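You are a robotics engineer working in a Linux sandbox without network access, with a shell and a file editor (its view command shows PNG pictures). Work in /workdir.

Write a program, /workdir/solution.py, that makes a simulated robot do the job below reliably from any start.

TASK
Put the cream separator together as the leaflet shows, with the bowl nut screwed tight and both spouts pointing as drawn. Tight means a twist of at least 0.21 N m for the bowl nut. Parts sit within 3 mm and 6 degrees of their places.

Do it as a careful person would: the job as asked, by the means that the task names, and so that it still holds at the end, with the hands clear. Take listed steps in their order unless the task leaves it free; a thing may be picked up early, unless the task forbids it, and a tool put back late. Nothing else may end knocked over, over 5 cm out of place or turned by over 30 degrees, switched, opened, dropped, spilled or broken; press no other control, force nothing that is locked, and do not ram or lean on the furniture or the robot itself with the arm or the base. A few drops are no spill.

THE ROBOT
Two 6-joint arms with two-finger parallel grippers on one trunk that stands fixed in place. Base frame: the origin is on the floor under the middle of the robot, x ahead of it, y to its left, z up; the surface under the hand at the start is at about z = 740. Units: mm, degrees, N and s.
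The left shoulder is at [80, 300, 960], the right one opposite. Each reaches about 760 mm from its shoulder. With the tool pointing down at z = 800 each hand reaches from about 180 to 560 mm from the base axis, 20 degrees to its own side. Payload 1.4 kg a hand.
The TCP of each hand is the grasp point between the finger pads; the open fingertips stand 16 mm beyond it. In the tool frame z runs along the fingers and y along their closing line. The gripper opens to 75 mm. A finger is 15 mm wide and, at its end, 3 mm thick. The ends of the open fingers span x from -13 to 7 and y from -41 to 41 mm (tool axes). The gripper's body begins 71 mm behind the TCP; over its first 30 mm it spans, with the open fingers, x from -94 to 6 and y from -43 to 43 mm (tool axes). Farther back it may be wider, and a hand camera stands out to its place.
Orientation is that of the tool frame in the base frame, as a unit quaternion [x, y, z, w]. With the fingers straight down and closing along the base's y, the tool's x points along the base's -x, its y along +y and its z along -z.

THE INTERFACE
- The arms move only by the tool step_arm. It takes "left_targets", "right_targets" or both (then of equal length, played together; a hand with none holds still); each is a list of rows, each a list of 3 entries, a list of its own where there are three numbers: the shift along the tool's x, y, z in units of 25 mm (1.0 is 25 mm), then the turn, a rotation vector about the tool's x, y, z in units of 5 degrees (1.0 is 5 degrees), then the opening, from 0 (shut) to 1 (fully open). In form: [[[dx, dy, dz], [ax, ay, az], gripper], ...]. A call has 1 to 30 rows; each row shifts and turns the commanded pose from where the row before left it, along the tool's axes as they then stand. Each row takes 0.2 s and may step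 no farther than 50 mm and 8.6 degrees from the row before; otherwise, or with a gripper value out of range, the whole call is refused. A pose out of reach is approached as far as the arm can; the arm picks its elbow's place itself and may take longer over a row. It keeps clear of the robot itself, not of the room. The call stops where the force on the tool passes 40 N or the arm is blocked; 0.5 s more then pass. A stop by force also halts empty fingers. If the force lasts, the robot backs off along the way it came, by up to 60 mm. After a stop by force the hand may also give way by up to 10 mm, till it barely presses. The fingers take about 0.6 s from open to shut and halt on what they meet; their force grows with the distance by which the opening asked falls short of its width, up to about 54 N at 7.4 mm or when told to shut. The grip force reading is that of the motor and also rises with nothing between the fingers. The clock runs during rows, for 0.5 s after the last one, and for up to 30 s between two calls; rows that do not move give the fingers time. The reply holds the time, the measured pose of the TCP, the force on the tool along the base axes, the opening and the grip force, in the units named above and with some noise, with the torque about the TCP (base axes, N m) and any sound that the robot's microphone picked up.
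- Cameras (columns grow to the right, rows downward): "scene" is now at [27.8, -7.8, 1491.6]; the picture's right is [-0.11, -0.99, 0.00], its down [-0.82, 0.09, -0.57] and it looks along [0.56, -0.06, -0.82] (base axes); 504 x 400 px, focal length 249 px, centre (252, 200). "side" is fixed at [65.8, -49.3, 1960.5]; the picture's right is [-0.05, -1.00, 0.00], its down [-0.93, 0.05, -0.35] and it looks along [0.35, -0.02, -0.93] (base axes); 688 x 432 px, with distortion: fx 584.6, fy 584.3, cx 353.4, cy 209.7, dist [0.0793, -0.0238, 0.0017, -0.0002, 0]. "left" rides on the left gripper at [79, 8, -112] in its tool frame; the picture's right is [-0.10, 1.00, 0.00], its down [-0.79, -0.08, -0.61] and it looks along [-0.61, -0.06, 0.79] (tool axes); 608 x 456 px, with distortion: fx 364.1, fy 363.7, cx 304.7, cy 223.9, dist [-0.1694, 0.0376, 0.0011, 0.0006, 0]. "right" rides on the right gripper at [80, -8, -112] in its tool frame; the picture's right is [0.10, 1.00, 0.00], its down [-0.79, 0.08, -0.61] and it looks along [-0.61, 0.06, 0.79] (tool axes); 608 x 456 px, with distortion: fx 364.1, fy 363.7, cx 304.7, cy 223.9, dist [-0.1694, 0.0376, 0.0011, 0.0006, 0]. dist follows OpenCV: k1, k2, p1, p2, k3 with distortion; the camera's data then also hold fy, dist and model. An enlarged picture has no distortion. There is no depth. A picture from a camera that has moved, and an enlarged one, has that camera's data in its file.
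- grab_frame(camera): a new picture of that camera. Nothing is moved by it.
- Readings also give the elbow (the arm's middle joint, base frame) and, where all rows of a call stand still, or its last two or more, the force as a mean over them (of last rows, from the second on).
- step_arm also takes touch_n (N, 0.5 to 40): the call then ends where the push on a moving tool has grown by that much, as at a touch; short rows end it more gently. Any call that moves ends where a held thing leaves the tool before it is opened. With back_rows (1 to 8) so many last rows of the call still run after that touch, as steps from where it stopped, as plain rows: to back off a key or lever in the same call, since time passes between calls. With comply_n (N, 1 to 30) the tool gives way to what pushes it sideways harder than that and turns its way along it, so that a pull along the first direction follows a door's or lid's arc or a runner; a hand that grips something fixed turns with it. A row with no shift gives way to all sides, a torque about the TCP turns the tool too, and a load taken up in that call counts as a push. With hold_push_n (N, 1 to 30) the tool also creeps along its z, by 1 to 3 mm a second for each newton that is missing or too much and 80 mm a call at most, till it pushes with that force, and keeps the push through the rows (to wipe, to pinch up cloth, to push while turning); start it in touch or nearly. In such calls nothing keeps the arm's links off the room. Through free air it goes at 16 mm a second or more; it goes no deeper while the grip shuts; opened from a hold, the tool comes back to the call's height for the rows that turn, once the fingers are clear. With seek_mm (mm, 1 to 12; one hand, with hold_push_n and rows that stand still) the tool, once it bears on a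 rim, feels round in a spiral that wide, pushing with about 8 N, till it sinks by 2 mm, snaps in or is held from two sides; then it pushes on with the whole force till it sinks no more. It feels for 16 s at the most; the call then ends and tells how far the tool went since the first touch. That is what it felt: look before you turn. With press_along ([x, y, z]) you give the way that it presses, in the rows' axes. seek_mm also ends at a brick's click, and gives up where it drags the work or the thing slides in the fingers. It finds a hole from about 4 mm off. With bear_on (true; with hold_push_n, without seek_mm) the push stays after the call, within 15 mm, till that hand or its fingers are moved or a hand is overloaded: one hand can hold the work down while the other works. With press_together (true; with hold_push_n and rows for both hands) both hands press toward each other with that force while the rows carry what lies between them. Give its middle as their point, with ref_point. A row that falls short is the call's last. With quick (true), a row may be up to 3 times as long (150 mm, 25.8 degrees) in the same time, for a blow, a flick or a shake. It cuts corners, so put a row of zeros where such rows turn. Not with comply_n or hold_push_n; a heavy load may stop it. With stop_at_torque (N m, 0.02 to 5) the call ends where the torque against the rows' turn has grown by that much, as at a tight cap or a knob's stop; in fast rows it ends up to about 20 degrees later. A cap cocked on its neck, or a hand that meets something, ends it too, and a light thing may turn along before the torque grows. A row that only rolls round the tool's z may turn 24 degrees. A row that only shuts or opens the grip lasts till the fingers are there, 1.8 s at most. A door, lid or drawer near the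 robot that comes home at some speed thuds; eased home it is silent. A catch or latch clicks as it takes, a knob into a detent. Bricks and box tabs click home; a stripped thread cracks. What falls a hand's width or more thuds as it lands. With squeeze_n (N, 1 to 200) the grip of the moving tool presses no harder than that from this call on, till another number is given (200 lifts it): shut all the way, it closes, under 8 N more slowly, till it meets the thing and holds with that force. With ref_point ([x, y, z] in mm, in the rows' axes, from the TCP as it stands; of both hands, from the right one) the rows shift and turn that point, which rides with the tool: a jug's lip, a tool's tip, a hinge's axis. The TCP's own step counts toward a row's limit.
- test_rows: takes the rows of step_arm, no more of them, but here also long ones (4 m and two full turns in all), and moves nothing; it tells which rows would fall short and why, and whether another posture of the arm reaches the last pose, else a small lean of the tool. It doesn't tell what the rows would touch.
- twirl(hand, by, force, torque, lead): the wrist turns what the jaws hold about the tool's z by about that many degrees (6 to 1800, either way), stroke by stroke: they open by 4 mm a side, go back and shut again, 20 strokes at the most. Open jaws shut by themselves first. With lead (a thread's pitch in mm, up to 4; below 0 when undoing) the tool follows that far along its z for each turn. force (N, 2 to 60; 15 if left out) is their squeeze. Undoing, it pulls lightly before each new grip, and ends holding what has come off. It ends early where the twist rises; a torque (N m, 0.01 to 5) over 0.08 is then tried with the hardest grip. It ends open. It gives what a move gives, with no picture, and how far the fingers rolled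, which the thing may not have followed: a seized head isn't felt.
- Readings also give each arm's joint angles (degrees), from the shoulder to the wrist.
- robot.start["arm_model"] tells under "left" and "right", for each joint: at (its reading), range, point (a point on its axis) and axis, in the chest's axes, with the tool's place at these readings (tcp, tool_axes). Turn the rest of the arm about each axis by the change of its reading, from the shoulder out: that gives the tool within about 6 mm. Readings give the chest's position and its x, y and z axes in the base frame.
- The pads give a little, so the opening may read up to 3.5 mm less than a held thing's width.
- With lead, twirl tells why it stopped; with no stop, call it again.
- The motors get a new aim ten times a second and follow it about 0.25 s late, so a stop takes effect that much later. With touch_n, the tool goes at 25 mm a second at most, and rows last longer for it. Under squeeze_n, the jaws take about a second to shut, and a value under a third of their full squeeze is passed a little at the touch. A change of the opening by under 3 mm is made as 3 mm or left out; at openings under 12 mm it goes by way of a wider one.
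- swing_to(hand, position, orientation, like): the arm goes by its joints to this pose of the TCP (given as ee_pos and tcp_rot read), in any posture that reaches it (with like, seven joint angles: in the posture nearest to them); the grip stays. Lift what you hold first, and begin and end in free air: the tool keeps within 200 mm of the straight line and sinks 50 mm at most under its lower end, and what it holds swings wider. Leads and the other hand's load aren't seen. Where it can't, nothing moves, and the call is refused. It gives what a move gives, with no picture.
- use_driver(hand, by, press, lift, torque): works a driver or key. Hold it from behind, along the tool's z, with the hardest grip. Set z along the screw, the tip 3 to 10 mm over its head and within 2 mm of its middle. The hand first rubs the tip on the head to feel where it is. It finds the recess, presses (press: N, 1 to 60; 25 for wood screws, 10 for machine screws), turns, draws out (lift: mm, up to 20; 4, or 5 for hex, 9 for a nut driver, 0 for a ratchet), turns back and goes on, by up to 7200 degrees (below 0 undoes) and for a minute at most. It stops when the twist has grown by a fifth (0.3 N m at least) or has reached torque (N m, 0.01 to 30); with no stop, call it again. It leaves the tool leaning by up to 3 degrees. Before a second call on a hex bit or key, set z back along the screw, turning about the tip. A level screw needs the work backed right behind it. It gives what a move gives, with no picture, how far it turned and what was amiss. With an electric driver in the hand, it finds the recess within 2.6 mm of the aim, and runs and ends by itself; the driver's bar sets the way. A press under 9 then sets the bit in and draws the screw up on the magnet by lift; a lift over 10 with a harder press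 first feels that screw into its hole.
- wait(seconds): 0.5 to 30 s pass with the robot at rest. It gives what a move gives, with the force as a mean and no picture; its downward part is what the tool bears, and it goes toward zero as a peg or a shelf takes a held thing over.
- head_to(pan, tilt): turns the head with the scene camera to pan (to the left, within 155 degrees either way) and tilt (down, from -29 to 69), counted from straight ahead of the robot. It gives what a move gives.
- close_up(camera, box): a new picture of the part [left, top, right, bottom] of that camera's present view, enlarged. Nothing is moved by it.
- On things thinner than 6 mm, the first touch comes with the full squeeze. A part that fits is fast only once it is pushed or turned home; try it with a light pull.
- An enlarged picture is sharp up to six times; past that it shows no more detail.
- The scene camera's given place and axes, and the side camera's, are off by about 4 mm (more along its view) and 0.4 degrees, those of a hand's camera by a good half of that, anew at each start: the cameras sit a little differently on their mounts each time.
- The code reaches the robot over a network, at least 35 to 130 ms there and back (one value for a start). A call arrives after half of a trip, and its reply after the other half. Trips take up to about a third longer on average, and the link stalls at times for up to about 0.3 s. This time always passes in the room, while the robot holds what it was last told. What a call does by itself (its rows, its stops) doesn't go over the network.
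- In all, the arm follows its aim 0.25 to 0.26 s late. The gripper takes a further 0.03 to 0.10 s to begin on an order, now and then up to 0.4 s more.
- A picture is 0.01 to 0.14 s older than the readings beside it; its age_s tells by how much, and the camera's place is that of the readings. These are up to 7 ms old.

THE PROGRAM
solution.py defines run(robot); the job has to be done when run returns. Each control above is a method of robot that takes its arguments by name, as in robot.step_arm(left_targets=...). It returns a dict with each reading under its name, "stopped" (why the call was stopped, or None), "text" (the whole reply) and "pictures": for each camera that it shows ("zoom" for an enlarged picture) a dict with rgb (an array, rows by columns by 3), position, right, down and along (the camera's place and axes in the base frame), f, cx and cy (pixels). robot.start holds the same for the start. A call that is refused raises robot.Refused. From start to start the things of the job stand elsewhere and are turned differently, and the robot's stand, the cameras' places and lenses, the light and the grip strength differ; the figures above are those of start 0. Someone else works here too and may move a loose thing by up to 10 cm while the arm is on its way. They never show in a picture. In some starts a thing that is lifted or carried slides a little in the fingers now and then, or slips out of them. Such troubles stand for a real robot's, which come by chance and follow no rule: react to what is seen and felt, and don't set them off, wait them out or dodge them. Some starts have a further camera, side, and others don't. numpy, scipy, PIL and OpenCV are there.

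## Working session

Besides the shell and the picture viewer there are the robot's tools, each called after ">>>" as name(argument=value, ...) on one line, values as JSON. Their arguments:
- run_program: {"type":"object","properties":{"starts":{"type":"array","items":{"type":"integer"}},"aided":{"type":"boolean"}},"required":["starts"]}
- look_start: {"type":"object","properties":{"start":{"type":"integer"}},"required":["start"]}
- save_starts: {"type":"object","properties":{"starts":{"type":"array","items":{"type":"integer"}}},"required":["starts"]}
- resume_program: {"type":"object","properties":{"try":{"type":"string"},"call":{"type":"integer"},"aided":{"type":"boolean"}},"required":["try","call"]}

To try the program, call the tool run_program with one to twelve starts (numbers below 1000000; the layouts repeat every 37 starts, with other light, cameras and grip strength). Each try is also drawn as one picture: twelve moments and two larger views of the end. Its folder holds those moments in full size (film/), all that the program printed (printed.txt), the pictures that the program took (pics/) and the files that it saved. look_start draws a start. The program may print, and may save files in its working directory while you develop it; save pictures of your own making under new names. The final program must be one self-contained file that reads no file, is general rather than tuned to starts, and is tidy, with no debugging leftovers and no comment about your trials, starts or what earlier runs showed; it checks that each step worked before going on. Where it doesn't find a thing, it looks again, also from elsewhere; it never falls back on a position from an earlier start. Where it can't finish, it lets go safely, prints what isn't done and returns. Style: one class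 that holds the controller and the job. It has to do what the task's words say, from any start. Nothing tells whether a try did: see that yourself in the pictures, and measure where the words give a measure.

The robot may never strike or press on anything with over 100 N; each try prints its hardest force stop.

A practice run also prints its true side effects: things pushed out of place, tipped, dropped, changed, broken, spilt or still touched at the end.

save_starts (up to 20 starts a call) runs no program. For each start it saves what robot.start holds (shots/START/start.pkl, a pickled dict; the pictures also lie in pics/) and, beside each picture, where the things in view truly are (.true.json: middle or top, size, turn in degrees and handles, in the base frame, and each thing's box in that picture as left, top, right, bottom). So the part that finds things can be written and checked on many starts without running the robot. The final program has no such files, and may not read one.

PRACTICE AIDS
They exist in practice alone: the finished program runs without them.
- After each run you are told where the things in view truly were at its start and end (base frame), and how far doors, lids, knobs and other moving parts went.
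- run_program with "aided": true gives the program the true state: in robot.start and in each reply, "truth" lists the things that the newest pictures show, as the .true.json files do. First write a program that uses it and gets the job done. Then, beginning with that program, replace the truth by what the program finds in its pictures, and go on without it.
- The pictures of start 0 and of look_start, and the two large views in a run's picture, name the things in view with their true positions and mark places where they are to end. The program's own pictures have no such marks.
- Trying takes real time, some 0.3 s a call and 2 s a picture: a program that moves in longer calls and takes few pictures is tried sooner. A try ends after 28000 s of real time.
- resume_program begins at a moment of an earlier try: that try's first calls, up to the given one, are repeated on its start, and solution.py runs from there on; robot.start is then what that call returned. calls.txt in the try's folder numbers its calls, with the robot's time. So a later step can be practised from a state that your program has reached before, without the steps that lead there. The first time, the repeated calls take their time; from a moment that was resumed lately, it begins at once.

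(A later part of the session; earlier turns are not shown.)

```bash
cd /workdir; sed -n 271,520p src/j_job.py
```

```text
    def nut_grasp(self, heading, tilt, depth=0.0):
        return grasp(HANDLING["nut"], pose(self.seat("nut") - depth * UP), heading, tilt)

    def sweep_range(self, hand, tilt):
        """The headings, first to last, through which a hand can turn the nut without a break."""
        middle, runs = bearing(spot(self.base) - SHOULDER[hand]), [[]]
        for heading in middle - steps(100, 5):
            feasible = self.effort(hand, [self.nut_grasp(heading, tilt, depth) for depth in (13, -5)])[0] < np.inf
            runs = runs[:-1] + [runs[-1] + [heading]] if feasible else runs + [[]]
        return max(runs, key=len)

    def sweep(self, hand, end, sink=0.0):
        """Swing the hand about the stack's axis to a heading, sinking by so much for each degree."""
        start = self.tool(hand)
        angle = wrap(end - self.arms[hand].angles[0]) - wrap(bearing(start[:, 1]) - 90 - self.arms[hand].angles[0])
        turns = np.linspace(0, angle, int(abs(angle) / 7) + 2)
        self.trace(hand, [raised(swung(start, spot(self.base), turn), -sink * abs(turn)) for turn in turns])
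        return self.reply[hand + "_ft_torque"][2]

    def screw_down(self, nut):
        """Run the nut down its thread stroke by stroke, and tighten it."""
        way = nut.way
        hand, tilt = max(product(HANDS, range(15, 46, 5)), key=lambda pair: len(self.sweep_range(*pair)) - pair[1] / 6)
        headings, twist = self.sweep_range(hand, tilt)[1:-1], 0
        entry = min(headings, key=lambda heading: self.effort(hand, approach(way, self.nut_grasp(heading, tilt))[1:])[0])
        poses = approach(way, grasp(way, pose(spot(nut)), entry, tilt))
        self.park(OTHER[hand])
        self.arms[hand].opening = way.opening
        self.travel(hand, lifted(hand, self.solve(hand, poses[1]), poses[1][2, 3] + 35, 3))
        self.look_at_stack(nut)
        self.close_in(hand, poses, way.point)
        for _ in range(40):
            self.sweep(hand, headings[0])
            depth = -self.measure_fitted(nut)[2]
            self.settle(hand, self.nut_grasp(headings[0], tilt, depth), way.point, 1.1, 5)
            if depth < NUT_TRAVEL - 1.6 and twist < 0.16:
                self.work_fingers(hand, 0, way.force)
                twist, tight = self.sweep(hand, headings[-1], PITCH / 360), False
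            else:
                twist, tight = 0, self.tighten(hand, headings)
            self.work_fingers(hand, way.opening)
            if tight:
                self.sweep(hand, entry)
                self.withdraw(hand, way)
                if depth < NUT_TRAVEL - 3:
                    raise Trouble("it binds above its seat")
                locate(nut, pose(self.seat("nut") - NUT_TRAVEL * UP))
                return
        raise Trouble("it does not come tight")

    def tighten(self, hand, headings):
        """Turn the nut in small steps with the firmest grip. Returns whether it came to resist enough."""
        arm = self.arms[hand]
        self.work_fingers(hand, 0)
        unloaded, twists = arm.command - arm.angles, [0]
        for heading in headings[1:]:
            twists.append(self.sweep(hand, heading, PITCH / 360))
            if min(twists[-2:]) >= TIGHT:
                break
        self.send(hand, [arm.angles + unloaded])
        return min(twists[-2:]) >= TIGHT

    # -------------------------------------------------------------- the spouts

    def aim(self, spout):
        """Turn a spout in the stack to its heading, by the end of its channel."""
        point = np.array([0, 0, 10])

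        def poses(tilt):
            tool = placed(spout) @ slanted((112, 0, spout.form.lines[-1, 1, 2] - 6), 180, tilt)
            return [tool @ pose(-point - back * UP) for back in (70, 25, 0)]

        hand, tilt = self.handiest(40, range(45, 81, 5), poses)
        self.reach(hand, poses(tilt)[0], 40)
        turn = self.measure_heading(spout)
        self.close_in(hand, poses(tilt), point)
        self.work_fingers(hand, 0, 15)
        goal = swung(self.tool(hand), spot(spout), turn)
        self.line(hand, goal, 3)
        self.settle(hand, goal, point, 1.2)
        self.work_fingers(hand, 50)
        self.line(hand, goal @ pose(-70 * UP))
        self.park(hand)

    def check_spouts(self):
        """The parts above may have turned a spout along; turning the lower one takes the upper one with it."""
        for spout in (thing for thing in self.stack[1:] if thing.kind in POINTED):
            for _ in range(4):
                if abs(self.measure_heading(spout)) < 3.5:
                    break
                self.aim(spout)
            else:
                raise Trouble(f"the {spout.kind} spout does not point as drawn")

    # -------------------------------------------------------------- lost parts

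    def tumble(self, views, kind, middle, shifts):
        """The part of a kind that the views show best about a middle, however it lies, as (likeness, thing)."""
        form, spread, finds = SHAPES[kind], (12, 12, 12, 8, 8, 8), []
        step = max(3, form.bound / 10)
        places = [pose(middle, turn) @ pose(-form.middle) for turn in attitudes(kind)]
        for place in self.seek(views, body(kind, np.eye(4)), places, shifts, step)[:8]:
            thing = body(kind, place, spread)
            self.fit(views, [thing], reach=1.5 * step)
            finds.append((np.mean(self.shown(views, thing)), thing))
        return max(finds, key=lambda find: find[0])

    def suspects(self, view, kind):
        """Parts of a kind in any pose, where a view shows their colour and something new, as (likeness, thing)."""
        xs, ys, bound = range(-260, 340, 3), range(-640, 640, 3), SHAPES[kind].bound
        table, camera = apply(placed(self.base), grid(xs, ys, [0])), self.camera_frame(view)[0]

        def on_table(source, *function):
            pixels = project(source.lens, apply(inv(self.camera_frame(source)[0]), table))
            return sample(self.filtered(source, *function), pixels.reshape(len(xs), len(ys), 2))

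        if view.camera == "scene":
            change = on_table(view, tones) - on_table(self.first_view, tones)
            new = norm(change - np.median(change, axis=(0, 1)), axis=2) > 0.12
        else:
            new = self.visible(view, camera, apply(inv(camera), table)).reshape(len(xs), len(ys))
        weight = cv2.GaussianBlur(new * on_table(view, colour_field, SHAPES[kind].colour, view.wood, True), (0, 0), bound / 5).ravel()
        found = []
        while len(found) < 6 and weight.max() > 0.02:
            ground = table[weight.argmax()]
            weight[norm(table - ground, axis=1) < 1.3 * bound] = 0
            ray = ground + np.outer(range(1, 330, 3), unit(camera[:3, 3] - ground))
            middle = ray[self.visible(view, camera, apply(inv(camera), ray[:-4])).argmax() + 4]
            found.append(self.tumble([view], kind, middle, grid(*[steps(0.7 * bound, max(2.5, bound / 12))] * 2, [0])))
        return found

    def inspect(self, sighting, guess):
        """Look from two more sides at what may be a lost part, and keep it if it is one."""
        kind, middle = guess.kind, apply(placed(guess), guess.form.middle)
        ray = unit(self.camera_frame(sighting)[0][:3, 3] - middle)
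        hand, views = min(HANDS, key=lambda hand: norm(middle - SHOULDER[hand])), [sighting]
        self.park(OTHER[hand])
        for angles in self.lookouts(hand, [middle], 2):
            self.travel(hand, angles)
            views.append(self.near_view(hand, guess, 45))
        score, thing = self.tumble(views, kind, middle, np.outer(steps(45, 3), ray))
        if score > 0.33 and all(norm(spot(other) - spot(thing)) > 12 for other in self.things if other.kind == kind):
            if lean(placed(thing)) < 4:
                locate(thing, pose(spot(thing), yaw(placed(thing)) * UP))
            if lean(placed(thing)) > 135 and kind in RIMS:
                width = 2 * thing.form.radius
                thing.way = Record(**dict(vars(thing.way), height=RIMS[kind], width=width, opening=min(width + 14, SPAN)))
            self.things.append(thing)

    def outlooks(self, kind):
        """Views of the table, first from the head, then from the hands."""
        yield self.table_view()
        for hand in HANDS[::-1]:
            for angles in self.lookouts(hand, self.cells(kind), 8):
                self.park(OTHER[hand])
                self.travel(hand, angles)
                yield self.wide_view(hand)

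    def search(self, kind):
        """Look for a part on the stack's axis, and then all over the table."""
        for hand in HANDS:
            self.park(hand)
        if self.tried and self.tried[-1].fitting:
            self.things.append(body(kind, self.tried[-1].place))
            with suppress(Trouble):
                self.measure_fitted(self.things[-1])
                return
        for view in self.outlooks(kind):
            guesses = self.sightings(view, kind, self.cells(kind)) + self.suspects(view, kind)
            for score, guess in sorted(guesses, key=lambda guess: -guess[0])[:3]:
                if score > 0.22:
                    self.inspect(view, guess)
                if kind not in self.missing():
                    return

    # -------------------------------------------------------------- the job

    def next_part(self, kind):
        """The part of a kind to go on with: the one in a hand, else the one on the stack, else the farthest."""
        if kind in self.missing():
            self.search(kind)
        found = [thing for thing in without(self.things, *self.stack) if thing.kind == kind]
        if not found:
            raise Trouble("it is not to be found")
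        return max(found, key=lambda thing: (bool(thing.hand), self.on_axis(thing), spot(thing)[0]))

    def recover(self, kind):
        """After a trouble, bring the hands into free air."""
        for hand, arm in self.arms.items():
            thing = self.held(hand)
            if thing and self.caught(thing):
                self.let_go(thing)
            elif not self.parked(hand):
                if not thing:
                    self.work_fingers(hand, HANDLING[kind].opening)
                self.follow(hand, paced(hand, [arm.angles, lifted(hand, arm.angles, forward(hand, arm.angles)[2, 3] + 20, 3)]))

    def install(self, kind):
        """Fit the next part of a kind, trying anew after each trouble."""
        self.tried, trouble = [], None
        for _ in range(16):
            try:
                if trouble:
                    trouble = None
                    self.recover(kind)
                thing = self.next_part(kind)
                if not thing.hand:
                    if self.on_axis(thing) and self.accept(thing):
                        return
                    if kind == "ring" and self.caught(thing):
                        self.tuck_in(thing)
                        continue
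                    self.grip(thing, self.plan(thing))
                plan = self.tried[-1]
                self.revise(thing, plan)
                (self.put_on if plan.fitting else self.set_aside)(thing, plan)
            except (Trouble, self.robot.Refused) as error:
                trouble = error
        raise Trouble(f"{kind}: {trouble or 'it does not sit in its place'}")

    def clear_hands(self):
        """Set down what a hand still holds, and park both."""
        for hand in HANDS:
            thing = self.held(hand)
            if thing and self.caught(thing):
                self.let_go(thing)
            elif thing:
                plan = Record(place=pose(self.free_spots(thing)[0], yaw(self.where(thing)) * UP), fitting=False)
                self.revise(thing, plan)
                self.set_aside(thing, plan)
            self.park(hand)

    def assemble(self):
        try:
            self.survey()
            for kind in PARTS:
                self.install(kind)
            self.clear_hands()
            self.check_spouts()
            print("The separator is put together.")
        except (Trouble, self.robot.Refused) as trouble:
            print(f"Stopped: {trouble}. Not done:", ", ".join(PARTS[len(self.stack[1:]):] + ("the last check of the spouts",)))
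            with suppress(Trouble, self.robot.Refused):
                self.clear_hands()


def run(robot):
    Assembler(robot).assemble()
```

```bash
cd /workdir/dev; cat dbg.py r2.py r4.py off.py ed.py ls.py stats_.py
```

```text
import pickle,time,traceback,glob,io,os,weakref
np.set_printoptions(precision=1,suppress=True,linewidth=200)
class Pic(np.ndarray):pass
class Prox:
    def __init__(s,r,n=0):s.r=r;s.n=n;s.start=r.start;s.Refused=r.Refused
    def __getattr__(s,k):
        def f(**a):
            try:o=getattr(s.r,k)(**a)
            finally:s.n+=1
            for c,l in o.get('pictures',{}).items():l['n']=s.n+1;l['cam']=c;l['truth']=o.get('truth')
            return o
        return f
class Pk(pickle.Pickler):
    def persistent_id(s,o):
        if isinstance(o,np.ndarray) and o.dtype==np.uint8 and o.ndim==3:return ('rgb',o.shape)
        if isinstance(o,Record) and hasattr(o,'stops') and o is HANDLING[o.kind]:return ('way',o.kind)
        if isinstance(o,Record) and hasattr(o,'hulls'):return ('form',[k for k in SHAPES if SHAPES[k] is o][0])
class Up(pickle.Unpickler):
    def persistent_load(s,p):return np.broadcast_to(np.uint8(0),p[1]) if p[0]=='rgb' else (HANDLING if p[0]=='way' else SHAPES)[p[1]]
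def snaps(d):
    f=open(d+'/snap.pkl','rb');o=[]
    while True:
        try:o.append(pickle.load(f))
        except Exception:return o
def thaw(A,b):
    d=Up(io.BytesIO(b)).load();A.__dict__.update(d[0]);A.cache={};return d[1]
def fmt(x):
    if isinstance(x,Record):
        if hasattr(x,'kind'):return x.kind
        if hasattr(x,'tilt'):return '%s t%d s%d h%d y%.0f c%.1f%s%s'%(x.hand[0],x.tilt,x.side,x.heading,yaw(x.place),x.cost,' cr'*x.cramped,'' if x.fitting else ' relay %s lean %.0f'%(x.place[:3,3],lean(x.place)))
        if hasattr(x,'lens'):return 'pic%s'%x.lens.get('n')
    if isinstance(x,np.ndarray) and x.shape==(4,4):return str(x[:3,3])
    if isinstance(x,float):return '%.2f'%x
    return str(x)
class Dbg(Assembler):
    def __init__(s,robot,n=0):
        s.f=open('log.txt','w');s.sf=open('snap.pkl','wb');s.depth=0;super().__init__(Prox(robot,n))
    def log(s,*a):print('#%d %.0fs'%(s.robot.n,s.reply['time_s'])+' '*s.depth,*map(fmt,a),file=s.f,flush=True)
    def snap(s,tag,*extra):
        if s.first_view:s.first_view.marks=[]
        d={k:v for k,v in s.__dict__.items() if k not in('robot','f','sf','cache','depth')};b=io.BytesIO();Pk(b).dump((d,extra));pickle.dump((s.robot.n,tag,b.getvalue()),s.sf);s.sf.flush()
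    def rel(s,t):
        w=s.where(t);return '%s lean %s'%(w[:3,3]-spot(s.base),np.degrees(w[:2,2]))
    def ft(s,h):return 'F%s T%s o%.1f'%(np.array(s.reply[h+'_ft_force']),s.reply[h+'_ft_torque'],s.reply[h+'_opening'])
    def close_view(s,*a):
        v=super().close_view(*a)
        pickle.dump((s.robot.n,v.lens.get('truth'),[t.kind for t in s.things if t.hand]),open('truth.pkl','ab'));v.lens['truth']=None
        return v
    was=None
    def track(s,views,t,*a,**k):
        s.snap('pre',[Record(**dict(v.__dict__,marks=[])) for v in views],t,a,k);s.was=s.where(t);return super().track(views,t,*a,**k)
    def shown(s,*a):
        s.sc=super().shown(*a);return s.sc
    def confirm(s,views,t,*a):
        try:return super().confirm(views,t,*a)
        finally:
            d=s.where(t);w=d if s.was is None else s.was;s.was=None
            s.log('  see',t,views[-1],' '.join('%.2f'%x for x in s.sc),s.rel(t),*([] if w is d else ['d',(d-w)[:3,3],'%.0f'%norm(rotvec(d@inv(w)))]),*(['amiss %.1f'%s.amiss(t)] if t.kind in POINTED else []))
            s.snap('fit',[Record(**dict(v.__dict__,marks=[])) for v in views],t)
    def tumble(s,views,*a):
        s.snap('tumble',[Record(**dict(v.__dict__,marks=[])) for v in views],*a);t0=time.process_time();r=super().tumble(views,*a);t=r[1]
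        s.log('  tumble',views[-1],r[0],apply(placed(t),t.form.middle),'lean %.0f dir %.0f cpu %.0f'%(lean(placed(t)),bearing(placed(t)[:,2]),time.process_time()-t0));return r
    def suspects(s,v,k):
        cv2.imwrite('table%d.png'%s.robot.n,v.lens['rgb'][...,::-1]);s.snap('suspects',v,k);return super().suspects(v,k)
    def calibrate(s,v):
        cv2.imwrite('first.png',v.lens['rgb'][...,::-1]);return super().calibrate(v)
    def look_at_stack(s,t):
        a=[s.tool(h) for h in HANDS];r=super().look_at_stack(t);c=s.seat(t.kind)
        s.log('  stack',*[apply(s.tool(h)@inv(x),c)-c for h,x in zip(HANDS,a)],*['%s %s%s'%(x.kind[:2],(spot(x)-spot(s.base))[:2],' %.1f'%s.amiss(x) if x.kind in POINTED else '') for x in s.stack[1:] if HANDLING[x.kind].play]);return r
    def settle(s,h,g,p,*a,**k):
        n=s.robot.n
        try:return super().settle(h,g,p,*a,**k)
        finally:s.log('  settle',s.robot.n-n,apply(g,p)-apply(s.tool(h),p),rotvec(g@inv(s.tool(h))))
    def trace(s,h,tools,**k):
        try:return super().trace(h,tools,**k)
        finally:
            if s.inside in('lower',):s.log('  at',s.rel(s.held(h)) if s.held(h) else '%.1f'%bearing(s.tool(h)[:,1]),s.ft(h))
    inside=None
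    def send(s,h,path,**k):
        a=s.arms[h];b=(a.command,a.angles,a.play)
        try:return super().send(h,path,**k)
        finally:
            pickle.dump((s.robot.n,s.inside,h,*b,np.array(path),a.angles,s.reply[h+'_ft_force'],s.reply[h+'_ft_torque'],s.reply[h+'_opening'],bool(s.held(h))),open('send.pkl','ab'))
            x=[l for l in s.reply['text'].split('\n') if not l.startswith(('time_s','left','right','chest','head','stopped')) and 'so far' not in l]
            if x:s.log('TEXT',x)
            if s.inside=='press_home':s.log('  push',s.rel(s.held(h)) if s.held(h) else '',s.ft(h))
def spy(name):
    def f(s,*a,**k):
        if name=='install':s.snap('install',*a)
        quiet=name in('work_fingers','sweep','plan','accept')
        if not quiet:s.log(name,*a)
        s.depth+=1;o=s.inside;s.inside=name;r='EXC'
        try:r=getattr(Assembler,name)(s,*a,**k);return r
        except Exception as e:
            if not hasattr(e,'seen'):e.seen=1;s.log('!!',name,repr(e)[:200])
            raise
        finally:
            s.depth-=1;s.inside=o
            if quiet:s.log(name,*a,'->',r,*([s.ft(a[0])] if name=='sweep' else []))
            elif r is not None and not isinstance(r,str):s.log(name,'->',r)
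    setattr(Dbg,name,f)
for n in 'install grip press_home put_on set_aside align lower let_go accept screw_down tighten search recover work_fingers sweep plan aim centre tuck_in inspect'.split():
    if hasattr(Assembler,n):spy(n)
def resume(robot,d,n):
    A=Dbg(robot,n);thaw(A,[b for m,t,b in snaps('/workdir/runs/'+d) if m==n][-1])
    A.first_view.lens['rgb']=cv2.imread('/workdir/runs/%s/first.png'%d)[...,::-1].copy();cv2.imwrite('first.png',A.first_view.lens['rgb'][...,::-1]);return A
def run(robot):
    A=resume(robot,*RES) if RES else Dbg(robot)
    try:
        if not RES:A.survey();A.log('missing',A.missing(),spot(A.base),bearing(placed(A.base)[:,0]))
        for k in PARTS[len(A.stack)-1:UPTO]:
            if k=='disc' and 'FORCES' in globals():HANDLING[k].force=FORCES[(len(A.stack)+int(spot(A.base)[0]*10))%len(FORCES)]
            A.install(k)
        A.clear_hands();A.snap('parked')
        if UPTO>30:A.check_spouts()
        A.close_view('scene',A.seat('plug')+30*UP,40)
    except Exception:A.log(traceback.format_exc())
    A.snap('end');print('fitted',len(A.stack)-1)
class Done(Exception):pass
class Sab(Dbg):
    def put_on(s,t,plan):
        h=t.hand
        if not s.dropped:
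            s.dropped=True;T=s.tool(h);rng=s.rng
            for i in range(200):
                g=T.copy();g[:3,3]+=unit((spot(s.base)-T[:3,3])*(1,1,0))*rng.uniform(0,60)+np.r_[rng.normal(0,25,2),0];g[2,3]=max(g[2,3],TABLE+t.form.height+rng.uniform(45,85))
                g=g@pose(turn=(rng.uniform(-20,20),rng.choice([-1,1])*rng.uniform(*TILT),0));q=s.solve(h,g)
                if q is not None and room(q)>2 and s.clearance(h,[q],75,t)>15:break
            s.travel(h,q);s.log('SABOTAGE',t,s.where(t),lean(s.where(t)));s.forget(t);s.work_fingers(h,t.way.opening);s.snap('dropped',t.kind);raise Trouble('dropped')
        if FULL:return super().put_on(t,plan)
        s.travel(h,s.solve(h,s.goal(t,plan,t.way.stops[0]+10)@inv(placed(t))));s.align(t,plan,t.way.stops[0]);s.log('RECOVERED',t)
        p=Record(place=pose(s.home[:3,3],yaw(s.where(t))*UP),fitting=False)
        try:s.revise(t,p);s.set_aside(t,p)
        except Trouble:s.forget(t);s.work_fingers(h,70)
        raise Done()
def run(robot):
    A=Sab(robot,RES[1] if RES else 0);kinds=list(KINDS)
    if RES:
        A.__dict__.update(resume(robot,*RES).__dict__)
    else:A.survey();A.rng=np.random.default_rng(int(spot(A.base)[0]*100))
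    for i,k in enumerate(kinds):
        try:
            if not(RES and i==0):
                A.dropped=FULL and k=='disc' and i not in(3,6);A.tried=[];A.home=placed(A.next_part(k))
            A.install(k)
        except Done:pass
        except Exception:
            A.log('FAILED',k,traceback.format_exc()[-600:])
            if FULL:break
            for h in HANDS:
                if A.held(h):A.forget(A.held(h));A.work_fingers(h,70)
    A.clear_hands();A.snap('end')
import os,pickle,time,glob
os.environ.get('NB') or os.system('sh /workdir/dev/build.sh')
from sol import *
from util import mont
np.set_printoptions(precision=2,suppress=True,linewidth=200)
TRUTH=pickle.load(open('/workdir/dev/truth.pkl','rb'))
NAMES={'bowl bottom':'bottom','rubber ring':'ring','distributor cone':'cone','cone disc':'disc','necked disc':'neck','bowl hood':'hood','milk spout':'milk','cream spout':'cream','float chamber':'chamber','float':'float','bowl nut':'nut','tank stopper':'plug','supply tank':'tank'}
def foot(t):
    c=np.array(t['centre'],float);c[2]=t['foot_top_z'][0]
    if 'spout' in t['name']:c-=33*rot(t['yaw']*UP)[:,0]
    return c
def fake(s):return Assembler(Record(start=pickle.load(open('/workdir/shots/%d/start.pkl'%(s%37),'rb'))))
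def draw(A,view,things=None,k=1,marks=False,box=None):
    im=view.lens['rgb'];o=np.zeros(2)
    if box is not None:
        box=np.maximum(np.array(box).astype(int),0);im=im[box[1]:box[3],box[0]:box[2]];o=box[:2]
    im=cv2.resize(im,None,fx=k,fy=k,interpolation=cv2.INTER_CUBIC);C=A.camera_frame(view)[0]
    ms=view.marks if marks else [A.edges_of(view,C,t,450) for t in (A.things if things is None else things)]
    for m in ms:
        if not m:continue
        P=project(view.lens,apply(A.seen_from(view,C,m.thing),m.points))
        for i,p in enumerate(P):cv2.circle(im,tuple((((p-o+.5)*k-.5)*16).astype(int).tolist()),14,(0,255,0) if not hasattr(m,'hits') or m.hits[i] else (255,0,255),-1,cv2.LINE_AA,4)
    return im
def crop(A,view,t,size=300,**k):
    C=A.camera_frame(view)[0];X=apply(A.seen_from(view,C,t),t.form.middle);p=project(view.lens,X);r=t.form.bound*1.1*view.lens['f']/X[2]
    return draw(A,view,k.pop('things',[t]),size/2/r,box=np.r_[p-r,p+r],**k)
def fingers(A):return [g for h in HANDS for g in A.arms[h].grip[:2]]
def poserr(A,s):
    P=[(spot(t)[:2],min((foot(x)[:2] for x in TRUTH[s%37] if NAMES[x['name']]==t.kind),key=lambda x:norm(x-spot(t)[:2]))) for t in A.things if t.kind in [NAMES[x['name']] for x in TRUTH[0]]]
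    a,b=(np.array(P)@[1,1j]).T;k=np.polyfit(b-450,a-b,1);r=a-b-np.polyval(k,b-450)
    return 'shift %.1f %.1f scale %.2f%% rot %.2f rms %.2f max %.2f'%(k[1].real,k[1].imag,100*k[0].real,57.3*k[0].imag,abs(r).std()+abs(r).mean()*0+np.sqrt((abs(r)**2).mean())*0,abs(r).max())
_S={}
def RD(d):return '/workdir/runs/%03d_start%d'%d if isinstance(d,tuple) else '/workdir/runs/'+d
_J={}
def pic(d,l):
    import json
    if d not in _J:_J[d]=[(f,json.load(open(f))) for f in sorted(glob.glob(RD(d)+'/pics/*.json')) if 'true' not in f]
    e,f=min((abs(j['f']-l['f'])+abs(j['cx']-l['cx'])+abs(j['cy']-l['cy'])+norm(np.array(j['position'])-l['position']),f) for f,j in _J[d])
    assert e<1,e
    l['rgb']=cv2.imread(f[:-4]+'png')[:,:,::-1].copy()
def at(d,n,tag='fit'):
    "state at picture n"
    if d not in _S:_S[d]=snaps(RD(d))
    A=Assembler.__new__(Assembler);x=thaw(A,[b for m,t,b in _S[d] if m==n-(tag in('fit','pre')) and t==tag][-1])
    if tag in('fit','pre'):
        for v in x[0]:pic(d,v.lens)
    return (A,*x)
def show(L,cols=2,size=(608,456),allthings=False):
    ims=[];lab=[]
    for d,n in L:
        A,V,t=at(d,n)
        for v in V:ims.append(draw(A,v,A.things if allthings else [t]));lab.append('%s %d %s'%(d,n,v.camera[0]))
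    mont(ims,cols,size=size,labels=lab)
def loads(f):
    f=open(f,'rb');o=[]
    while True:
        try:o.append(pickle.load(f))
        except Exception:return o
def sends(d,lo=0,hi=1e9,pr=True):
    f=open(RD(d)+'/send.pkl','rb');o=[]
    while True:
        try:o.append(pickle.load(f))
        except Exception:break
    g=lambda v,k=1:' '.join('%.*f'%(k,x) for x in v)
    for n,ins,h,c0,a0,pl,path,a1,F,T,op,held in o:
        if pr and lo<=n<=hi:print(n,ins[:3],len(path),'dc',g(path[-1]-c0),'| res',g(path[-1]-a1),'| p',g(apply(forward(h,a1),(2,0,10))),'| F',g(F,0))
    return o
def tru(v,name):return [(t['centre'],t['foot_top_z']) for t in v.lens['truth'] if t['name']==name]
def sub(f,*pairs):
    f='/workdir/src/'+f+'.py';s=open(f).read()
    for a,b in zip(pairs[::2],pairs[1::2]):
        if isinstance(a,tuple):
            i=s.index(a[0]);j=s.index(a[1],i+1) if a[1] else len(s);s=s[:i]+b+s[j:]
        else:
            assert s.count(a)==1,(s.count(a),a);s=s.replace(a,b)
    open(f,'w').write(s)
import sys,re
L=open('/workdir/runs/%s/log.txt'%sys.argv[1]).read().split('\n');o=[];last=''
lo,hi=(int(x) for x in (sys.argv[2:4] or (0,1e9)))
for i,l in enumerate(L):
    m=re.match(r'#(\d+) \d+s +(.*)',l)
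    if not m or not lo<=int(m[1])<=hi:continue
    n,t=m[1],re.sub(r' +',' ',m[2]);s=None
    if t.startswith('SABOT'):s='\n#%s %s'%(n,t)
    elif t.startswith('tumble') and 'inspect' in L[i-1]:
        w=t.split();s='#%s I %.2f %s'%(n,float(w[2]),re.sub(r'\.\d| cpu.*','',' '.join(w[3:])))
    elif t.startswith('grip'):s='G '+re.sub(r' y\S+| relay \[.*\]','',t[5:])
    elif t.startswith('!!'):s='#%s !!'%n+re.sub(r'.*Error\(.|stopped in row \d+ \(\w+ hand\): |; the comm.*','',t)[:34]
    elif t.startswith(('FAILED','RECOV','tuck_in','aim')):s=t.split()[0]
    elif t.startswith('accept') and 'False' in t:s='#%s rej'%n
    elif t.startswith('search'):s='S'
    if s and s!=last:o.append(s)
    last=s or last
print(' | '.join(o))
import re,glob,sys,numpy as np
from collections import defaultdict
np.set_printoptions(precision=2,suppress=True,linewidth=200)
R=defaultdict(list);H=defaultdict(list);G=defaultdict(list)
SE=dict(bottom=105.7,ring=110.5,cone=122.8,disc=123.8,neck=144.8,hood=114.8,nut=185,milk=105,cream=157,chamber=184,float=193.8,tank=220,plug=229)
for f in sorted(glob.glob('/workdir/runs/%s*/log.txt'%sys.argv[1])):
    L=open(f).read().split('\n');nd=0
    for i,l in enumerate(L):
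        m=re.search(r'see (\w+) pic\d+ ([-\d. ]+) \[(.*?)\] lean \[(.*?)\]',l)
        if not m:continue
        k=m[1];sc=np.array(m[2].split(),float);p=np.array(m[3].split(),float);le=np.array(m[4].split(),float)
        if 'accept %s -> True'%k in L[i+1] or (k=='nut' and ' d [' not in l):
            R[k].append([sc.min(),sc.max(),sc.mean(),np.hypot(*p[:2]),p[2]-SE[k]-3*nd*(k=='disc'),np.hypot(*le)]);nd+=k=='disc'
        elif ' d [' in l and '!!' not in L[i+1]:(H if len(sc)>1 else G)[k].append(sc.mean())
for k,v in R.items():
    v=np.array(v);print('%-8s'%k,len(v),'min(min,max,mean)',v[:,:3].min(0),'xy %.1f z %.1f %.1f %.1f lean %.1f'%(v[:,3].max(),v[:,4].min(),np.median(v[:,4]),v[:,4].max(),v[:,5].max()),'| held',np.sort(H[k])[:3],'near',np.sort(G[k])[:3])
```

```bash
cd /workdir/runs; grep -l "left the tool" */log.txt | while read f; do echo "$f: $(grep -B6 'left the tool' $f | grep -E 'grip |left the tool' | cut -c1-70 | tr '\n' ';' | cut -c1-260)"; done; echo; grep -l "has been moved\|not where it was" */log.txt | tr '\n' ' '; ls 024_start20 025_start1; du -sh .
```

```text
010_start0/log.txt: grip 40 40.3 0.1;grip 0 34.6 1.7;STOP stopped in row 6 (right hand): the held thing left the tool; the ;
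011_start0/log.txt: grip 66 65.9 0.0;grip 0 47.5 0.2;STOP stopped in row 4 (right hand): the held thing left the tool; the ;
019_start0/log.txt: #609 839s     !! sweep RuntimeError('stopped in row 13 (right hand): t;
019_start10/log.txt: #107 200s   !! put RuntimeError('stopped in row 7 (left hand): the hel;
019_start12/log.txt: #629 891s     !! sweep RuntimeError('stopped in row 15 (right hand): t;#642 908s   !! pick RuntimeError('stopped in row 6 (right hand): the h;
019_start2/log.txt: #709 1018s     !! sweep RuntimeError('stopped in row 21 (left hand): t;
019_start4/log.txt: #149 259s   !! put RuntimeError('stopped in row 8 (right hand): the he;
019_start6/log.txt: #743 1023s     !! sweep RuntimeError('stopped in row 17 (left hand): t;#763 1045s   !! put RuntimeError('stopped in row 3 (left hand): the he;
019_start8/log.txt: #692 906s     !! sweep RuntimeError('stopped in row 16 (right hand): t;#726 950s     !! sweep RuntimeError('stopped in row 21 (right hand): t;#783 1036s     !! sweep RuntimeError('stopped in row 16 (right hand): ;
020_start0/log.txt: #74 153s   !! put RuntimeError('stopped in row 6 (right hand): the hel;
021_start17/log.txt: #452 590s  grip hood r t25 s0 h10 turn20 c0.5;#466 606s   !! grip RuntimeError('stopped in row 6 (right hand): the h;#868 1110s   !! put RuntimeError('stopped in row 6 (left hand): the he;
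022_start14/log.txt: #113 235s   !! put_on RuntimeError('stopped in row 9 (right hand): the;
024_start20/log.txt: #462 625s  grip neck r t20 s0 h-20 y50 c1.7;#469 638s   !! grip RuntimeError('stopped in row 3 (right hand): the h;
024_start22/log.txt: #122 234s  grip cone r t25 s0 h-10 y40 c0.3;#131 250s    !! work_fingers RuntimeError('stopped in row 1 (right han;
024_start23/log.txt: #229 358s    !! align RuntimeError('stopped in row 3 (right hand): the;
024_start26/log.txt: #80 183s   !! put_on RuntimeError('stopped in row 5 (right hand): the ;
024_start3/log.txt: #565 774s   !! put_on RuntimeError('stopped in row 10 (right hand): th;
025_start1/log.txt: #236 405s   !! set_aside RuntimeError('stopped in row 4 (left hand): t;

018_start0/log.txt 019_start0/log.txt 019_start1/log.txt 019_start10/log.txt 019_start12/log.txt 019_start2/log.txt 019_start4/log.txt 019_start6/log.txt 019_start8/log.txt 020_start12/log.txt 020_start3/log.txt 021_start17/log.txt 021_start3/log.txt 024_start23/log.txt 024_start25/log.txt 024_start26/log.txt 024_start3/log.txt 025_start1/log.txt 025_start2/log.txt 024_start20:
calls.txt
film.png
log.txt
printed.txt
send.pkl
snap.pkl
solution.py
truth.pkl

025_start1:
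calls.txt
film.png
first.png
log.txt
printed.txt
send.pkl
solution.py
table1019.png
table1039.png
table1091.png
table1119.png
table1170.png
table1221.png
table1270.png
table131.png
table1313.png
table1363.png
table1417.png
table1458.png
table1503.png
table1548.png
table1601.png
table1649.png
table1697.png
table174.png
table1750.png
table1792.png
table1857.png
table1863.png
table1865.png
table1867.png
table1869.png
table1871.png
table1873.png
table1875.png
table1877.png
table1880.png
table1882.png
table1884.png
table1887.png
table1889.png
table1891.png
table1893.png
table1895.png
table1909.png
table1915.png
table1917.png
table1919.png
table1921.png
table1927.png
table1929.png
table1931.png
table1933.png
table1936.png
table1938.png
table1940.png
table1943.png
table1945.png
table1947.png
table1949.png
table1951.png
table1965.png
table1971.png
table1973.png
table1975.png
table1977.png
table1983.png
table1985.png
table1987.png
table1989.png
table1992.png
table1994.png
table1996.png
table1999.png
table2001.png
table2003.png
table2005.png
table2007.png
table2021.png
table2027.png
table2029.png
table2031.png
table2033.png
table2035.png
table2037.png
table2039.png
table2041.png
table2044.png
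table2046.png
table2048.png
table2051.png
table2053.png
table2055.png
table2057.png
table2059.png
table2073.png
table2079.png
table2081.png
table2083.png
table2085.png
table2087.png
table2089.png
table2091.png
table2093.png
table2096.png
table2098.png
table2100.png
table2103.png
table2105.png
table2107.png
table2109.png
table2111.png
table2125.png
table2131.png
table2133.png
table2135.png
table2137.png
table2143.png
table2145.png
table2147.png
table2149.png
table2152.png
table2154.png
table2156.png
table2159.png
table2161.png
table2163.png
table2165.png
table2167.png
table217.png
table2181.png
table2187.png
table2189.png
table2191.png
table2193.png
table2199.png
table2201.png
table2203.png
table2205.png
table2208.png
table2210.png
table2212.png
table2215.png
table2217.png
table2219.png
table2221.png
table2223.png
table2237.png
table2243.png
table2245.png
table2247.png
table2249.png
table2251.png
table2253.png
table2255.png
table2257.png
table2260.png
table2262.png
table2264.png
table2267.png
table2269.png
table2271.png
table2273.png
table2275.png
table2289.png
table2295.png
table2297.png
table2299.png
table2301.png
table2307.png
table2309.png
table2311.png
table2313.png
table2316.png
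table2318.png
table2320.png
table2323.png
table2325.png
table2327.png
table2329.png
table2335.png
table2349.png
table2355.png
table2357.png
table2359.png
table2361.png
table2363.png
table2365.png
table2367.png
table2369.png
table2372.png
table2374.png
table2376.png
table2379.png
table2381.png
table2383.png
table2385.png
table2387.png
table2401.png
table2407.png
table2409.png
table2411.png
table2413.png
table2415.png
table2417.png
table2419.png
table2421.png
table2424.png
table2426.png
table2428.png
table2431.png
table2433.png
table2440.png
table2442.png
table2444.png
table2458.png
table2464.png
table2466.png
table2468.png
table2470.png
table2472.png
table2474.png
table2476.png
table2478.png
table248.png
table2481.png
table2483.png
table2485.png
table2488.png
table2490.png
table2497.png
table2499.png
table2501.png
table2515.png
table2521.png
table2523.png
table2525.png
table2527.png
table2529.png
table2531.png
table2533.png
table2535.png
table2538.png
table2540.png
table2542.png
table2545.png
table2547.png
table2549.png
table2551.png
table2553.png
table2567.png
table2573.png
table2575.png
table2577.png
table2579.png
table2581.png
table2583.png
table2585.png
table2587.png
table2590.png
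table2592.png
table2594.png
table2597.png
table2599.png
table2601.png
table2603.png
table2605.png
table2619.png
table2625.png
table2627.png
table2629.png
table2631.png
table2633.png
table2635.png
table2637.png
table2639.png
table2642.png
table2644.png
table2646.png
table2649.png
table2651.png
table2653.png
table2655.png
table2657.png
table294.png
table333.png
table376.png
table420.png
table456.png
table497.png
table536.png
table578.png
table621.png
table668.png
table708.png
table769.png
table806.png
table839.png
table859.png
table879.png
table88.png
table899.png
table919.png
table939.png
table959.png
table979.png
table999.png
truth.pkl
913M	.
```

```bash
cd /workdir/dev; python ls.py 025_start1 | cut -c1-900; python ls.py 025_start2 | cut -c1-900
```

```text
G disc r t30 s0 h10 c3.6 | 
#73 SABOTAGE disc [ 410.7 -175.5 815.1] 41.59 | S | #92 I 0.66 [ 398 -166 752] lean 21 dir 89 | G disc r t25 s0 h60 c7.0 | #106 !!'str' object has no attribute 'kin | FAILED | G neck r t30 s0 h40 c3.0 | 
#116 SABOTAGE neck [ 443.9 -365.7 809.4] 64.12 | S | #135 I 0.65 [ 565 -363. 749] lean 179 dir -172 | G neck r t165 s0 h-90 c73.8 lean 100 | S | #178 I 0.68 [493 344 751. ] lean 179 dir -112 | G neck l t-125 s0 h70 c44.1 lean 100 | S | #221 I 0.70 [460 326 750] lean 180 dir -125 | G neck l t-130 s0 h100 c43.9 lean 100 | #236 !!the held thing left the tool | S | #252 I 0.68 [475 314 750] lean 179 dir -105 | G neck l t-130 s0 h-140 c45.7 lean 100 | S | #298 I 0.67 [469 330 750] lean 179 dir -155 | G neck l t-125 s0 h40 c44.7 lean 100 | S | #337 I 0.68 [474 332 750] lean 179 dir -123 | G neck l t-125 s0 h-180 c45.8 lean 100 | S | #380 I 0.67 [475 331 750] lean 179 dir -112 | G neck l t-135 s0 h160 c46.9 lean 100 | S | #424 I 0.67 [482. 329 750] lean 179 dir -123 | G neck l t-130 s0 h40 c46.9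 lean 100 | S | #460 I 0.67 [468 325 750] lean 179 dir -150 | G neck l t-130 s0 h130 c45.8 lean 100 |
#754 SABOTAGE ring [ 527.3 -338.8 795.6] 50.51 | S | #773 I 0.84 [ 526 -345 745. ] lean 11 dir -141 | G ring r t30 s-1 h40 c4.1 | #791 !!'str' object has no attribute 'kin | FAILED | G cone r t35 s0 h0 c0.9 | #794 !!it is not where it was expected') | S | #810 I 0.59 [ 632 -364. 758] lean 0 dir 10 | G cone r t35 s0 h-10 c0.8 | 
#824 SABOTAGE cone [ 632.9 -332.9 829. ] 42.70 | S | #843 I 0.50 [510 -10 828] lean 117 dir 1 | #845 !!it is not where it was expected') | S | #863 I 0.48 [508 -12 827] lean 122 dir -2 | #865 !!it is not where it was expected') | S | #883 I 0.46 [504 -13 828] lean 127 dir -4 | #885 !!it is not where it was expected') | S | #903 I 0.40 [490 -12 824] lean 154 dir -64 | #905 !!it is not where it was expected') | S | #923 I 0.39 [512 -10 831] lean 110 dir 5 | #925 !!it is not where it was expected') | S | #943 I 0.44 [501 -12 826] lean 130 dir -14 | #945 !!it is not where it was expected') | S | #963 I 0.52 [503 -15 825] lean 134 dir -13 | #965 !!it is not where it was expected') | S | #983 I 0.43 [496 -13 822] lean 159 dir -16 | #985 !!it is not where it was expected') | S | #1003 I 0.49 [502 -15 825] lean 135 dir -10 | #1005 !!it is not where it was expected') | S | #1023 I 0.48 [499 -13 8
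#1076 SABOTAGE hood [711.5 -36.1 836.2] 35.67 | S | #1091 I 0.44 [767 -21 754] lean 2 dir 168 | #1091 !!there is no way to grip it') | #1091 !!hood: there is no way to grip it') | FAILED | G bottom r t30 s0 h20 c0.8 | 
#1104 SABOTAGE bottom [ 541.7 -138. 871.9] 47.29 | S | #1123 I 0.47 [ 550 -134 778] lean 1 dir 163 | G bottom r t30 s0 h50 c1.2 | #1137 !!'str' object has no attribute 'kin | FAILED | G nut r t40 s0 h20 c1.6 | 
#1155 SABOTAGE nut [ 626.8 -102. 817.1] 35.69 | S | #1170 I 0.65 [659 -66 745] lean 2 dir 140 | G nut r t45 s0 h50 c3.8 | #1184 !!'str' object has no attribute 'kin | FAILED | G float l t40 s0 h-10 c1.9 | #1188 !!it has been moved') | G float l t40 s0 h0 c1.7 | 
#1206 SABOTAGE float [472.7 179.7 815.4] 41.25 | S | #1225 I 0.56 [417 233 737] lean 180 dir 30 | G float l t-150 s0 h40 c54.6 lean 100 | #1242 !!the arm was blocked (forearm on so | S | #1274 I 0.61 [495 256. 737] lean 180 dir -107 | G float l t-135 s0 h90 c47.6 lean 100 | S | #1317 I 0.59 [479 242 737] lean 179 dir -39 | G float l t-135 s0 h-100 c47.7 lean 100 | S | #1367 I 0.57 [485 244 736] lean 179 dir -32 | G float l t-135 s0 h-130 c50.0 lean 100 | S | #1421 I 0.51 [473 247. 735. ] lean 179 dir -23 | G float l t-135 s0 h-70 c50.8 lean 100 | S | #1462 I 0.60 [479 243 737] lean 180 dir -84 | G float l t-135 s0 h170 c47.4 lean 100 | S | #1507 I 0.59 [483 243 738] lean 180 dir -73 | G float l t-135 s0 h-170 c48.1 lean 100 | S | #1552 I 0.60 [480 240 737] lean 180 dir -90 | G float l t-135 s0 h120 c47.7 lean 100 | S | #1605 I 0.59 [480 236 737] lean 180 dir -88 | G float l t-135 s0 h170
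#1842 SABOTAGE plug [ 280.7 -343.5 849.1] 55.98 | S | #1861 I 0.18 [ 333 -328 750] lean 46 dir 49 | S | #1913 I 0.17 [ 338. -314 773] lean 57 dir -180 | #1925 I 0.11 [235. -78 749] lean 34 dir -95 | #1927 I 0.24 [ 822 -420 747] lean 68 dir 128 | S | #1969 I 0.19 [ 335. -329 750] lean 44 dir 54 | #1981 I 0.11 [227 -90 752] lean 46 dir -80 | S | #2025 I 0.18 [ 333 -329 749] lean 46 dir 50 | #2035 I 0.20 [ 815 -410. 745] lean 57 dir 127 | S | #2077 I 0.18 [ 333 -329 750. ] lean 45 dir 50 | S | #2129 I 0.25 [ 332 -331 746] lean 55 dir 42 | #2141 I 0.10 [234 -72 750] lean 60 dir -91 | S | #2185 I 0.17 [ 324 -315 779] lean 118 dir -0 | #2197 I 0.11 [226 -91 748] lean 49 dir -119 | S | #2241 I 0.27 [ 330 -332. 747] lean 58 dir 38 | #2251 I 0.20 [ 818 -417 745] lean 61 dir 128 | S | #2293 I 0.17 [ 338 -314 773] lean 57 dir 180 | #2305 I 0.10 [236 -66 742] lean 27 dir -98 | #2307 I 0.23 [ 814. -4
G disc l t25 s0 h-60 c3.5 | 
#72 SABOTAGE disc [415.2 -68. 831.5] 38.61 | S | #87 I 0.49 [697 703 747] lean 139 dir -163 | #87 !!there is no way to grip it') | #87 !!disc: there is no way to grip it') | FAILED | G neck r t45 s0 h50 c3.5 | #96 !!the force on the tool passed its l | G neck r t45 s0 h80 c3.9 | 
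#109 SABOTAGE neck [ 410.4 -175. 817.3] 60.92 | S | #128 I 0.65 [ 487 -292 755. ] lean 122 dir 95 | G neck r t110 s0 h70 c20.2 lean 54 | S | #173 I 0.67 [ 620 -208 750] lean 0 dir 65 | G neck r t40 s0 h10 c1.6 | #191 !!'str' object has no attribute 'kin | FAILED | G ring r t40 s1 h50 c5.9 | 
#205 SABOTAGE ring [ 553.6 -167.8 792.8] 44.53 | S | #224 I 0.84 [ 544 -181 747] lean 9 dir -91 | G ring r t40 s1 h-60 c5.3 | #240 !!'str' object has no attribute 'kin | FAILED | S | #255 I 0.58 [ 407 -466 759] lean 0 dir -118 | G cone r t40 s0 h-20 c1.6 | 
#274 SABOTAGE cone [ 392.8 -381.2 811.8] 54.81 | S | #293 I 0.58 [ 375 -390 758] lean 0 dir -122 | G cone r t40 s0 h-60 c3.3 | #306 !!'str' object has no attribute 'kin | FAILED | G hood l t65 s0 h-40 c6.6 | 
#324 SABOTAGE hood [735.3 24.6 836.3] 32.93 | S | #343 I 0.41 [733 25 768] lean 0 dir -50 | G hood l t65 s0 h-40 c7.8 | #358 !!'str' object has no attribute 'kin | FAILED | G bottom r t40 s0 h0 c1.9 | 
#377 SABOTAGE bottom [ 448.3 -254.7 852.8] 43.83 | S | #396 I 0.16 [490 94 856] lean 125 dir 59 | #401 I 0.52 [ 455 -262 785] lean 11 dir -1 | G bottom r t40 s0 h30 c2.7 | #416 !!'str' object has no attribute 'kin | FAILED | G nut l t30 s0 h-30 c1.5 | #421 !!it has been moved') | G nut l t35 s0 h-30 c1.6 | #438 !!'str' object has no attribute 'kin | FAILED | G float r t45 s0 h30 c2.4 | 
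#459 SABOTAGE float [580. -13.4 825. ] 35.00 | S | #478 I 0.20 [613 18 747] lean 179 dir -173 | #482 I 0.18 [620. 17 753] lean 1 dir 8 | #486 I 0.12 [625 20 755] lean 135 dir 144 | #494 I 0.46 [631 22 742] lean 1 dir 175 | G float r t45 s0 h40 c5.1 | #496 !!it is not where it was expected') | S | #514 I 0.20 [612. 18. 749] lean 179 dir -165 | #518 I 0.18 [622 17 750] lean 1 dir -28 | #522 I 0.31 [631 17 742] lean 96 dir 0 | #530 I 0.46 [632 23 742] lean 1 dir -173 | G float r t45 s0 h40 c5.1 | #532 !!it is not where it was expected') | S | #550 I 0.20 [612 18. 748] lean 179 dir -174 | #554 I 0.18 [621 17 751] lean 1 dir -38 | #558 I 0.24 [625 22 756] lean 135 dir 148 | #566 I 0.45 [632 23 742] lean 1 dir -164 | G float r t45 s0 h40 c5.1 | #568 !!it is not where it was expected') | S | #586 I 0.20 [612 18. 748] lean 179 dir -175 | #590 I 0.18 [621 17 751] lean 1 dir 8 | #594 I 0.10 [628 6
#876 SABOTAGE plug [ 376. -235.4 838.1] 35.53 | S | #895 I 0.29 [ 365 -149 734] lean 29 dir 128 | #907 I 0.19 [ 830 -193 747] lean 57 dir -131 | #919 I 0.09 [ 309 -487 749] lean 63 dir 109 | #930 I 0.25 [611. 714 747] lean 61 dir -180 | #930 I 0.32 [579. 705 747] lean 60 dir -154 | S | #952 I 0.44 [ 375 -137 726] lean 27 dir 168 | G plug r t25 s0 h-10 c5.5 cr lean 0 | #954 !!it is not where it was expected') | S | #972 I 0.40 [ 375 -126. 727] lean 29 dir -157 | G plug r t10 s0 h25 c5.5 cr lean 0 | #974 !!it is not where it was expected') | S | #992 I 0.30 [ 357 -150 735] lean 24 dir 107 | #1002 I 0.25 [ 849 -349 749] lean 59 dir 143 | #1004 I 0.22 [ 837. -185 746] lean 58 dir -131 | #1016 I 0.09 [ 309 -487 750. ] lean 62 dir 111 | #1026 I 0.24 [ 800 -143 751] lean 21 dir -84 | S | #1050 I 0.35 [ 377 -135 729] lean 32 dir 177 | G plug r t15 s0 h-5 c5.2 cr lean 0 | #1052 !!it is not where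 
```

```bash
cd /workdir/runs; for d in 024_start20 024_start22 024_start23 024_start26 024_start3; do echo "== $d"; grep -B5 -A9 'left the tool' $d/log.txt | cut -c1-150; cat $d/printed.txt | tail -3; done
```

```text
== 024_start20
#462 625s  grip neck r t20 s0 h-20 y50 c1.7
#464 632s     see neck pic465 0.83 [-107.2 -362.8   23. ] lean [0. 0.] d [-0.2 -0.4 -0. ] 0
#465 633s     settle 0 [-0.5 -0.7 -0.1] [ 0.   0.1 -0.2]
#466 635s     settle 0 [-0.5 -0.2  0.4] [ 0.   0.1 -0.1]
#468 638s   work_fingers right 0 15 -> 29.20
#469 638s   !! grip RuntimeError('stopped in row 3 (right hand): the held thing left the tool; the commanded pose is now the measured one')
#469 638s  recover neck
#470 640s   work_fingers right 45 -> 44.90
#471 641s  search neck
#481 644s  plan neck -> r t20 s0 h-70 y100 c2.4
#481 644s  grip neck r t20 s0 h-70 y100 c2.4
#483 652s     see neck pic484 0.72 [-106.1 -362.5   23. ] lean [-0. -0.] d [-0.1  0.  -0. ] 0
#486 656s     settle 2 [-0.8  0.4  0.4] [0.1 0.1 0. ]
#488 658s     settle 1 [ 0.   0.6 -0.3] [0.  0.1 0.1]
#490 660s   work_fingers right 0 15 -> 26.20
fitted 19
== 024_start22
#122 234s  plan cone -> r t25 s0 h-10 y40 c0.3
#122 234s  grip cone r t25 s0 h-10 y40 c0.3
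#124 241s     see cone pic125 0.61 [  50.3 -352.1   -0. ] lean [ 0. -0.] d [ 0.3 -0.5 -0. ] 0
#127 244s     settle 2 [-0.8  0.1  1. ] [ 0.2  0.3 -0.1]
#130 248s     settle 2 [ 0.4 -0.6  0.3] [-0.  -0.1  0.3]
#131 250s    !! work_fingers RuntimeError('stopped in row 1 (right hand): the held thing left the tool; the commanded pose is now the measured one')
#131 250s   work_fingers right 0 25 -> EXC
#131 250s  recover cone
#132 250s   work_fingers right 45 -> 44.90
#133 252s  plan cone -> r t25 s0 h-40 y70 c0.5
#133 252s  grip cone r t25 s0 h-40 y70 c0.5
#135 256s     see cone pic136 0.59 [  50.9 -352.2   -0. ] lean [ 0. -0.] d [ 0.6 -0.1 -0. ] 0
#137 259s     settle 1 [-0.9  0.3  0.2] [ 0.2  0.  -0. ]
#139 261s     settle 1 [-0.2  0.6 -0.6] [0.  0.1 0. ]
#141 264s   work_fingers right 0 25 -> 19.90
fitted 19
== 024_start23
#225 354s     see ring pic226 0.38 [ -7.6  -1.4 118.9] lean [0.4 2.4] d [-7.7 -2.  -2.2] 2
#225 354s  put_on ring r t45 s-1 h15 y45 c7.6 cr
#225 354s   align ring r t45 s-1 h15 y45 c7.6 cr 130
#228 356s      stack [0.2 0.2 0.1] [ 0.5 -2.1 -1.1]
#228 356s      see ring pic229 0.30 0.31 [ -4.   -2.3 117.9] lean [-0.7  2.1] d [ 4.4  1.8 -2.7] 2
#229 358s    !! align RuntimeError('stopped in row 3 (right hand): the held thing left the tool; the commanded pose is now the measured one')
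#229 358s  recover ring
#230 359s   work_fingers right 15 -> 15.00
#231 360s  search ring
#243 365s     stack [-0.2 -0.2 -0.1] [-0.5  0.7  0.3]
#243 365s     see ring pic244 0.60 0.44 [ -0.3   0.8 112.1] lean [-0.2 -1. ]
#245 365s     stack [-0.  0. -0.] [ 0. -0.  0.]
#245 365s     see ring pic246 0.60 0.44 [ -0.3   0.8 112.1] lean [-0.2 -1. ]
#245 365s  accept ring -> True
#245 365s install cone
fitted 19
== 024_start26
#69 171s     settle 3 [0.3 0.  0.3] [ 0.2 -0.1  0.1]
#75 177s     settle 5 [-0.4  0.1 -0.4] [-0.  -0.2 -0. ]
#77 179s   work_fingers right 0 200 -> 12.90
#79 180s     see bottom pic80 0.46 [ 111.7 -348.5   17.5] lean [ 2.3 -0.4] d [3.5 0.4 0. ] 0
#79 180s  put_on bottom r t25 s0 h0 y70 c0.5
#80 183s   !! put_on RuntimeError('stopped in row 5 (right hand): the held thing left the tool; the commanded pose is now the measured one')
#80 183s  recover bottom
#81 184s   work_fingers right 42 -> 42.60
#82 185s  search bottom
#92 188s  plan bottom -> r t25 s0 h-30 y100 c0.7
#92 188s  grip bottom r t25 s0 h-30 y100 c0.7
#94 194s     see bottom pic95 0.52 [ 112.2 -349.4   -0. ] lean [ 0. -0.] d [ 2.7  2.  -0. ] 0
#98 198s     settle 3 [ 0.1  0.8 -0.4] [ 0.1 -0.2 -0.1]
#102 202s     settle 3 [ 0.1 -0.1  0.7] [-0.1 -0.   0.2]
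#104 204s   work_fingers right 0 200 -> 12.90
fitted 19
== 024_start3
#560 765s     settle 1 [-0.2  0.1 -0.9] [-0.1  0.  -0. ]
#562 768s   work_fingers right 0 30 -> 33.80
#564 770s     see hood pic565 0.53 [  99.2 -167.5   14.4] lean [3.2 0.3] d [-0.2 -0.2 -0.1] 1
#564 770s  put_on hood r t30 s0 h0 y20 c0.7
#565 774s   TEXT ['heard: thud']
#565 774s   !! put_on RuntimeError('stopped in row 10 (right hand): the held thing left the tool; the commanded pose is now the measured one')
#565 774s  recover hood
#566 775s   work_fingers right 55 -> 55.00
#567 777s  search hood
#579 780s     stack [ 0.   0.1 -0.1] [0.6 0.5 0.9]
#579 780s     see hood pic580 0.14 0.07 [  0.8   2.  147.6] lean [0.  1.1]
#596 830s  plan hood -> r t70 s0 h-30 y50 c12.7
#596 830s  grip hood r t70 s0 h-30 y50 c12.7
#598 834s     see hood pic599 0.10 [ 248.6 -479.1    0.2] lean [-0. -0.] d [ -2.1 -10.6   0.2] 0
#598 834s   !! grip RuntimeError('it is not where it was expected')
fitted 11
```

View /workdir/runs/025_start1/table1857.png

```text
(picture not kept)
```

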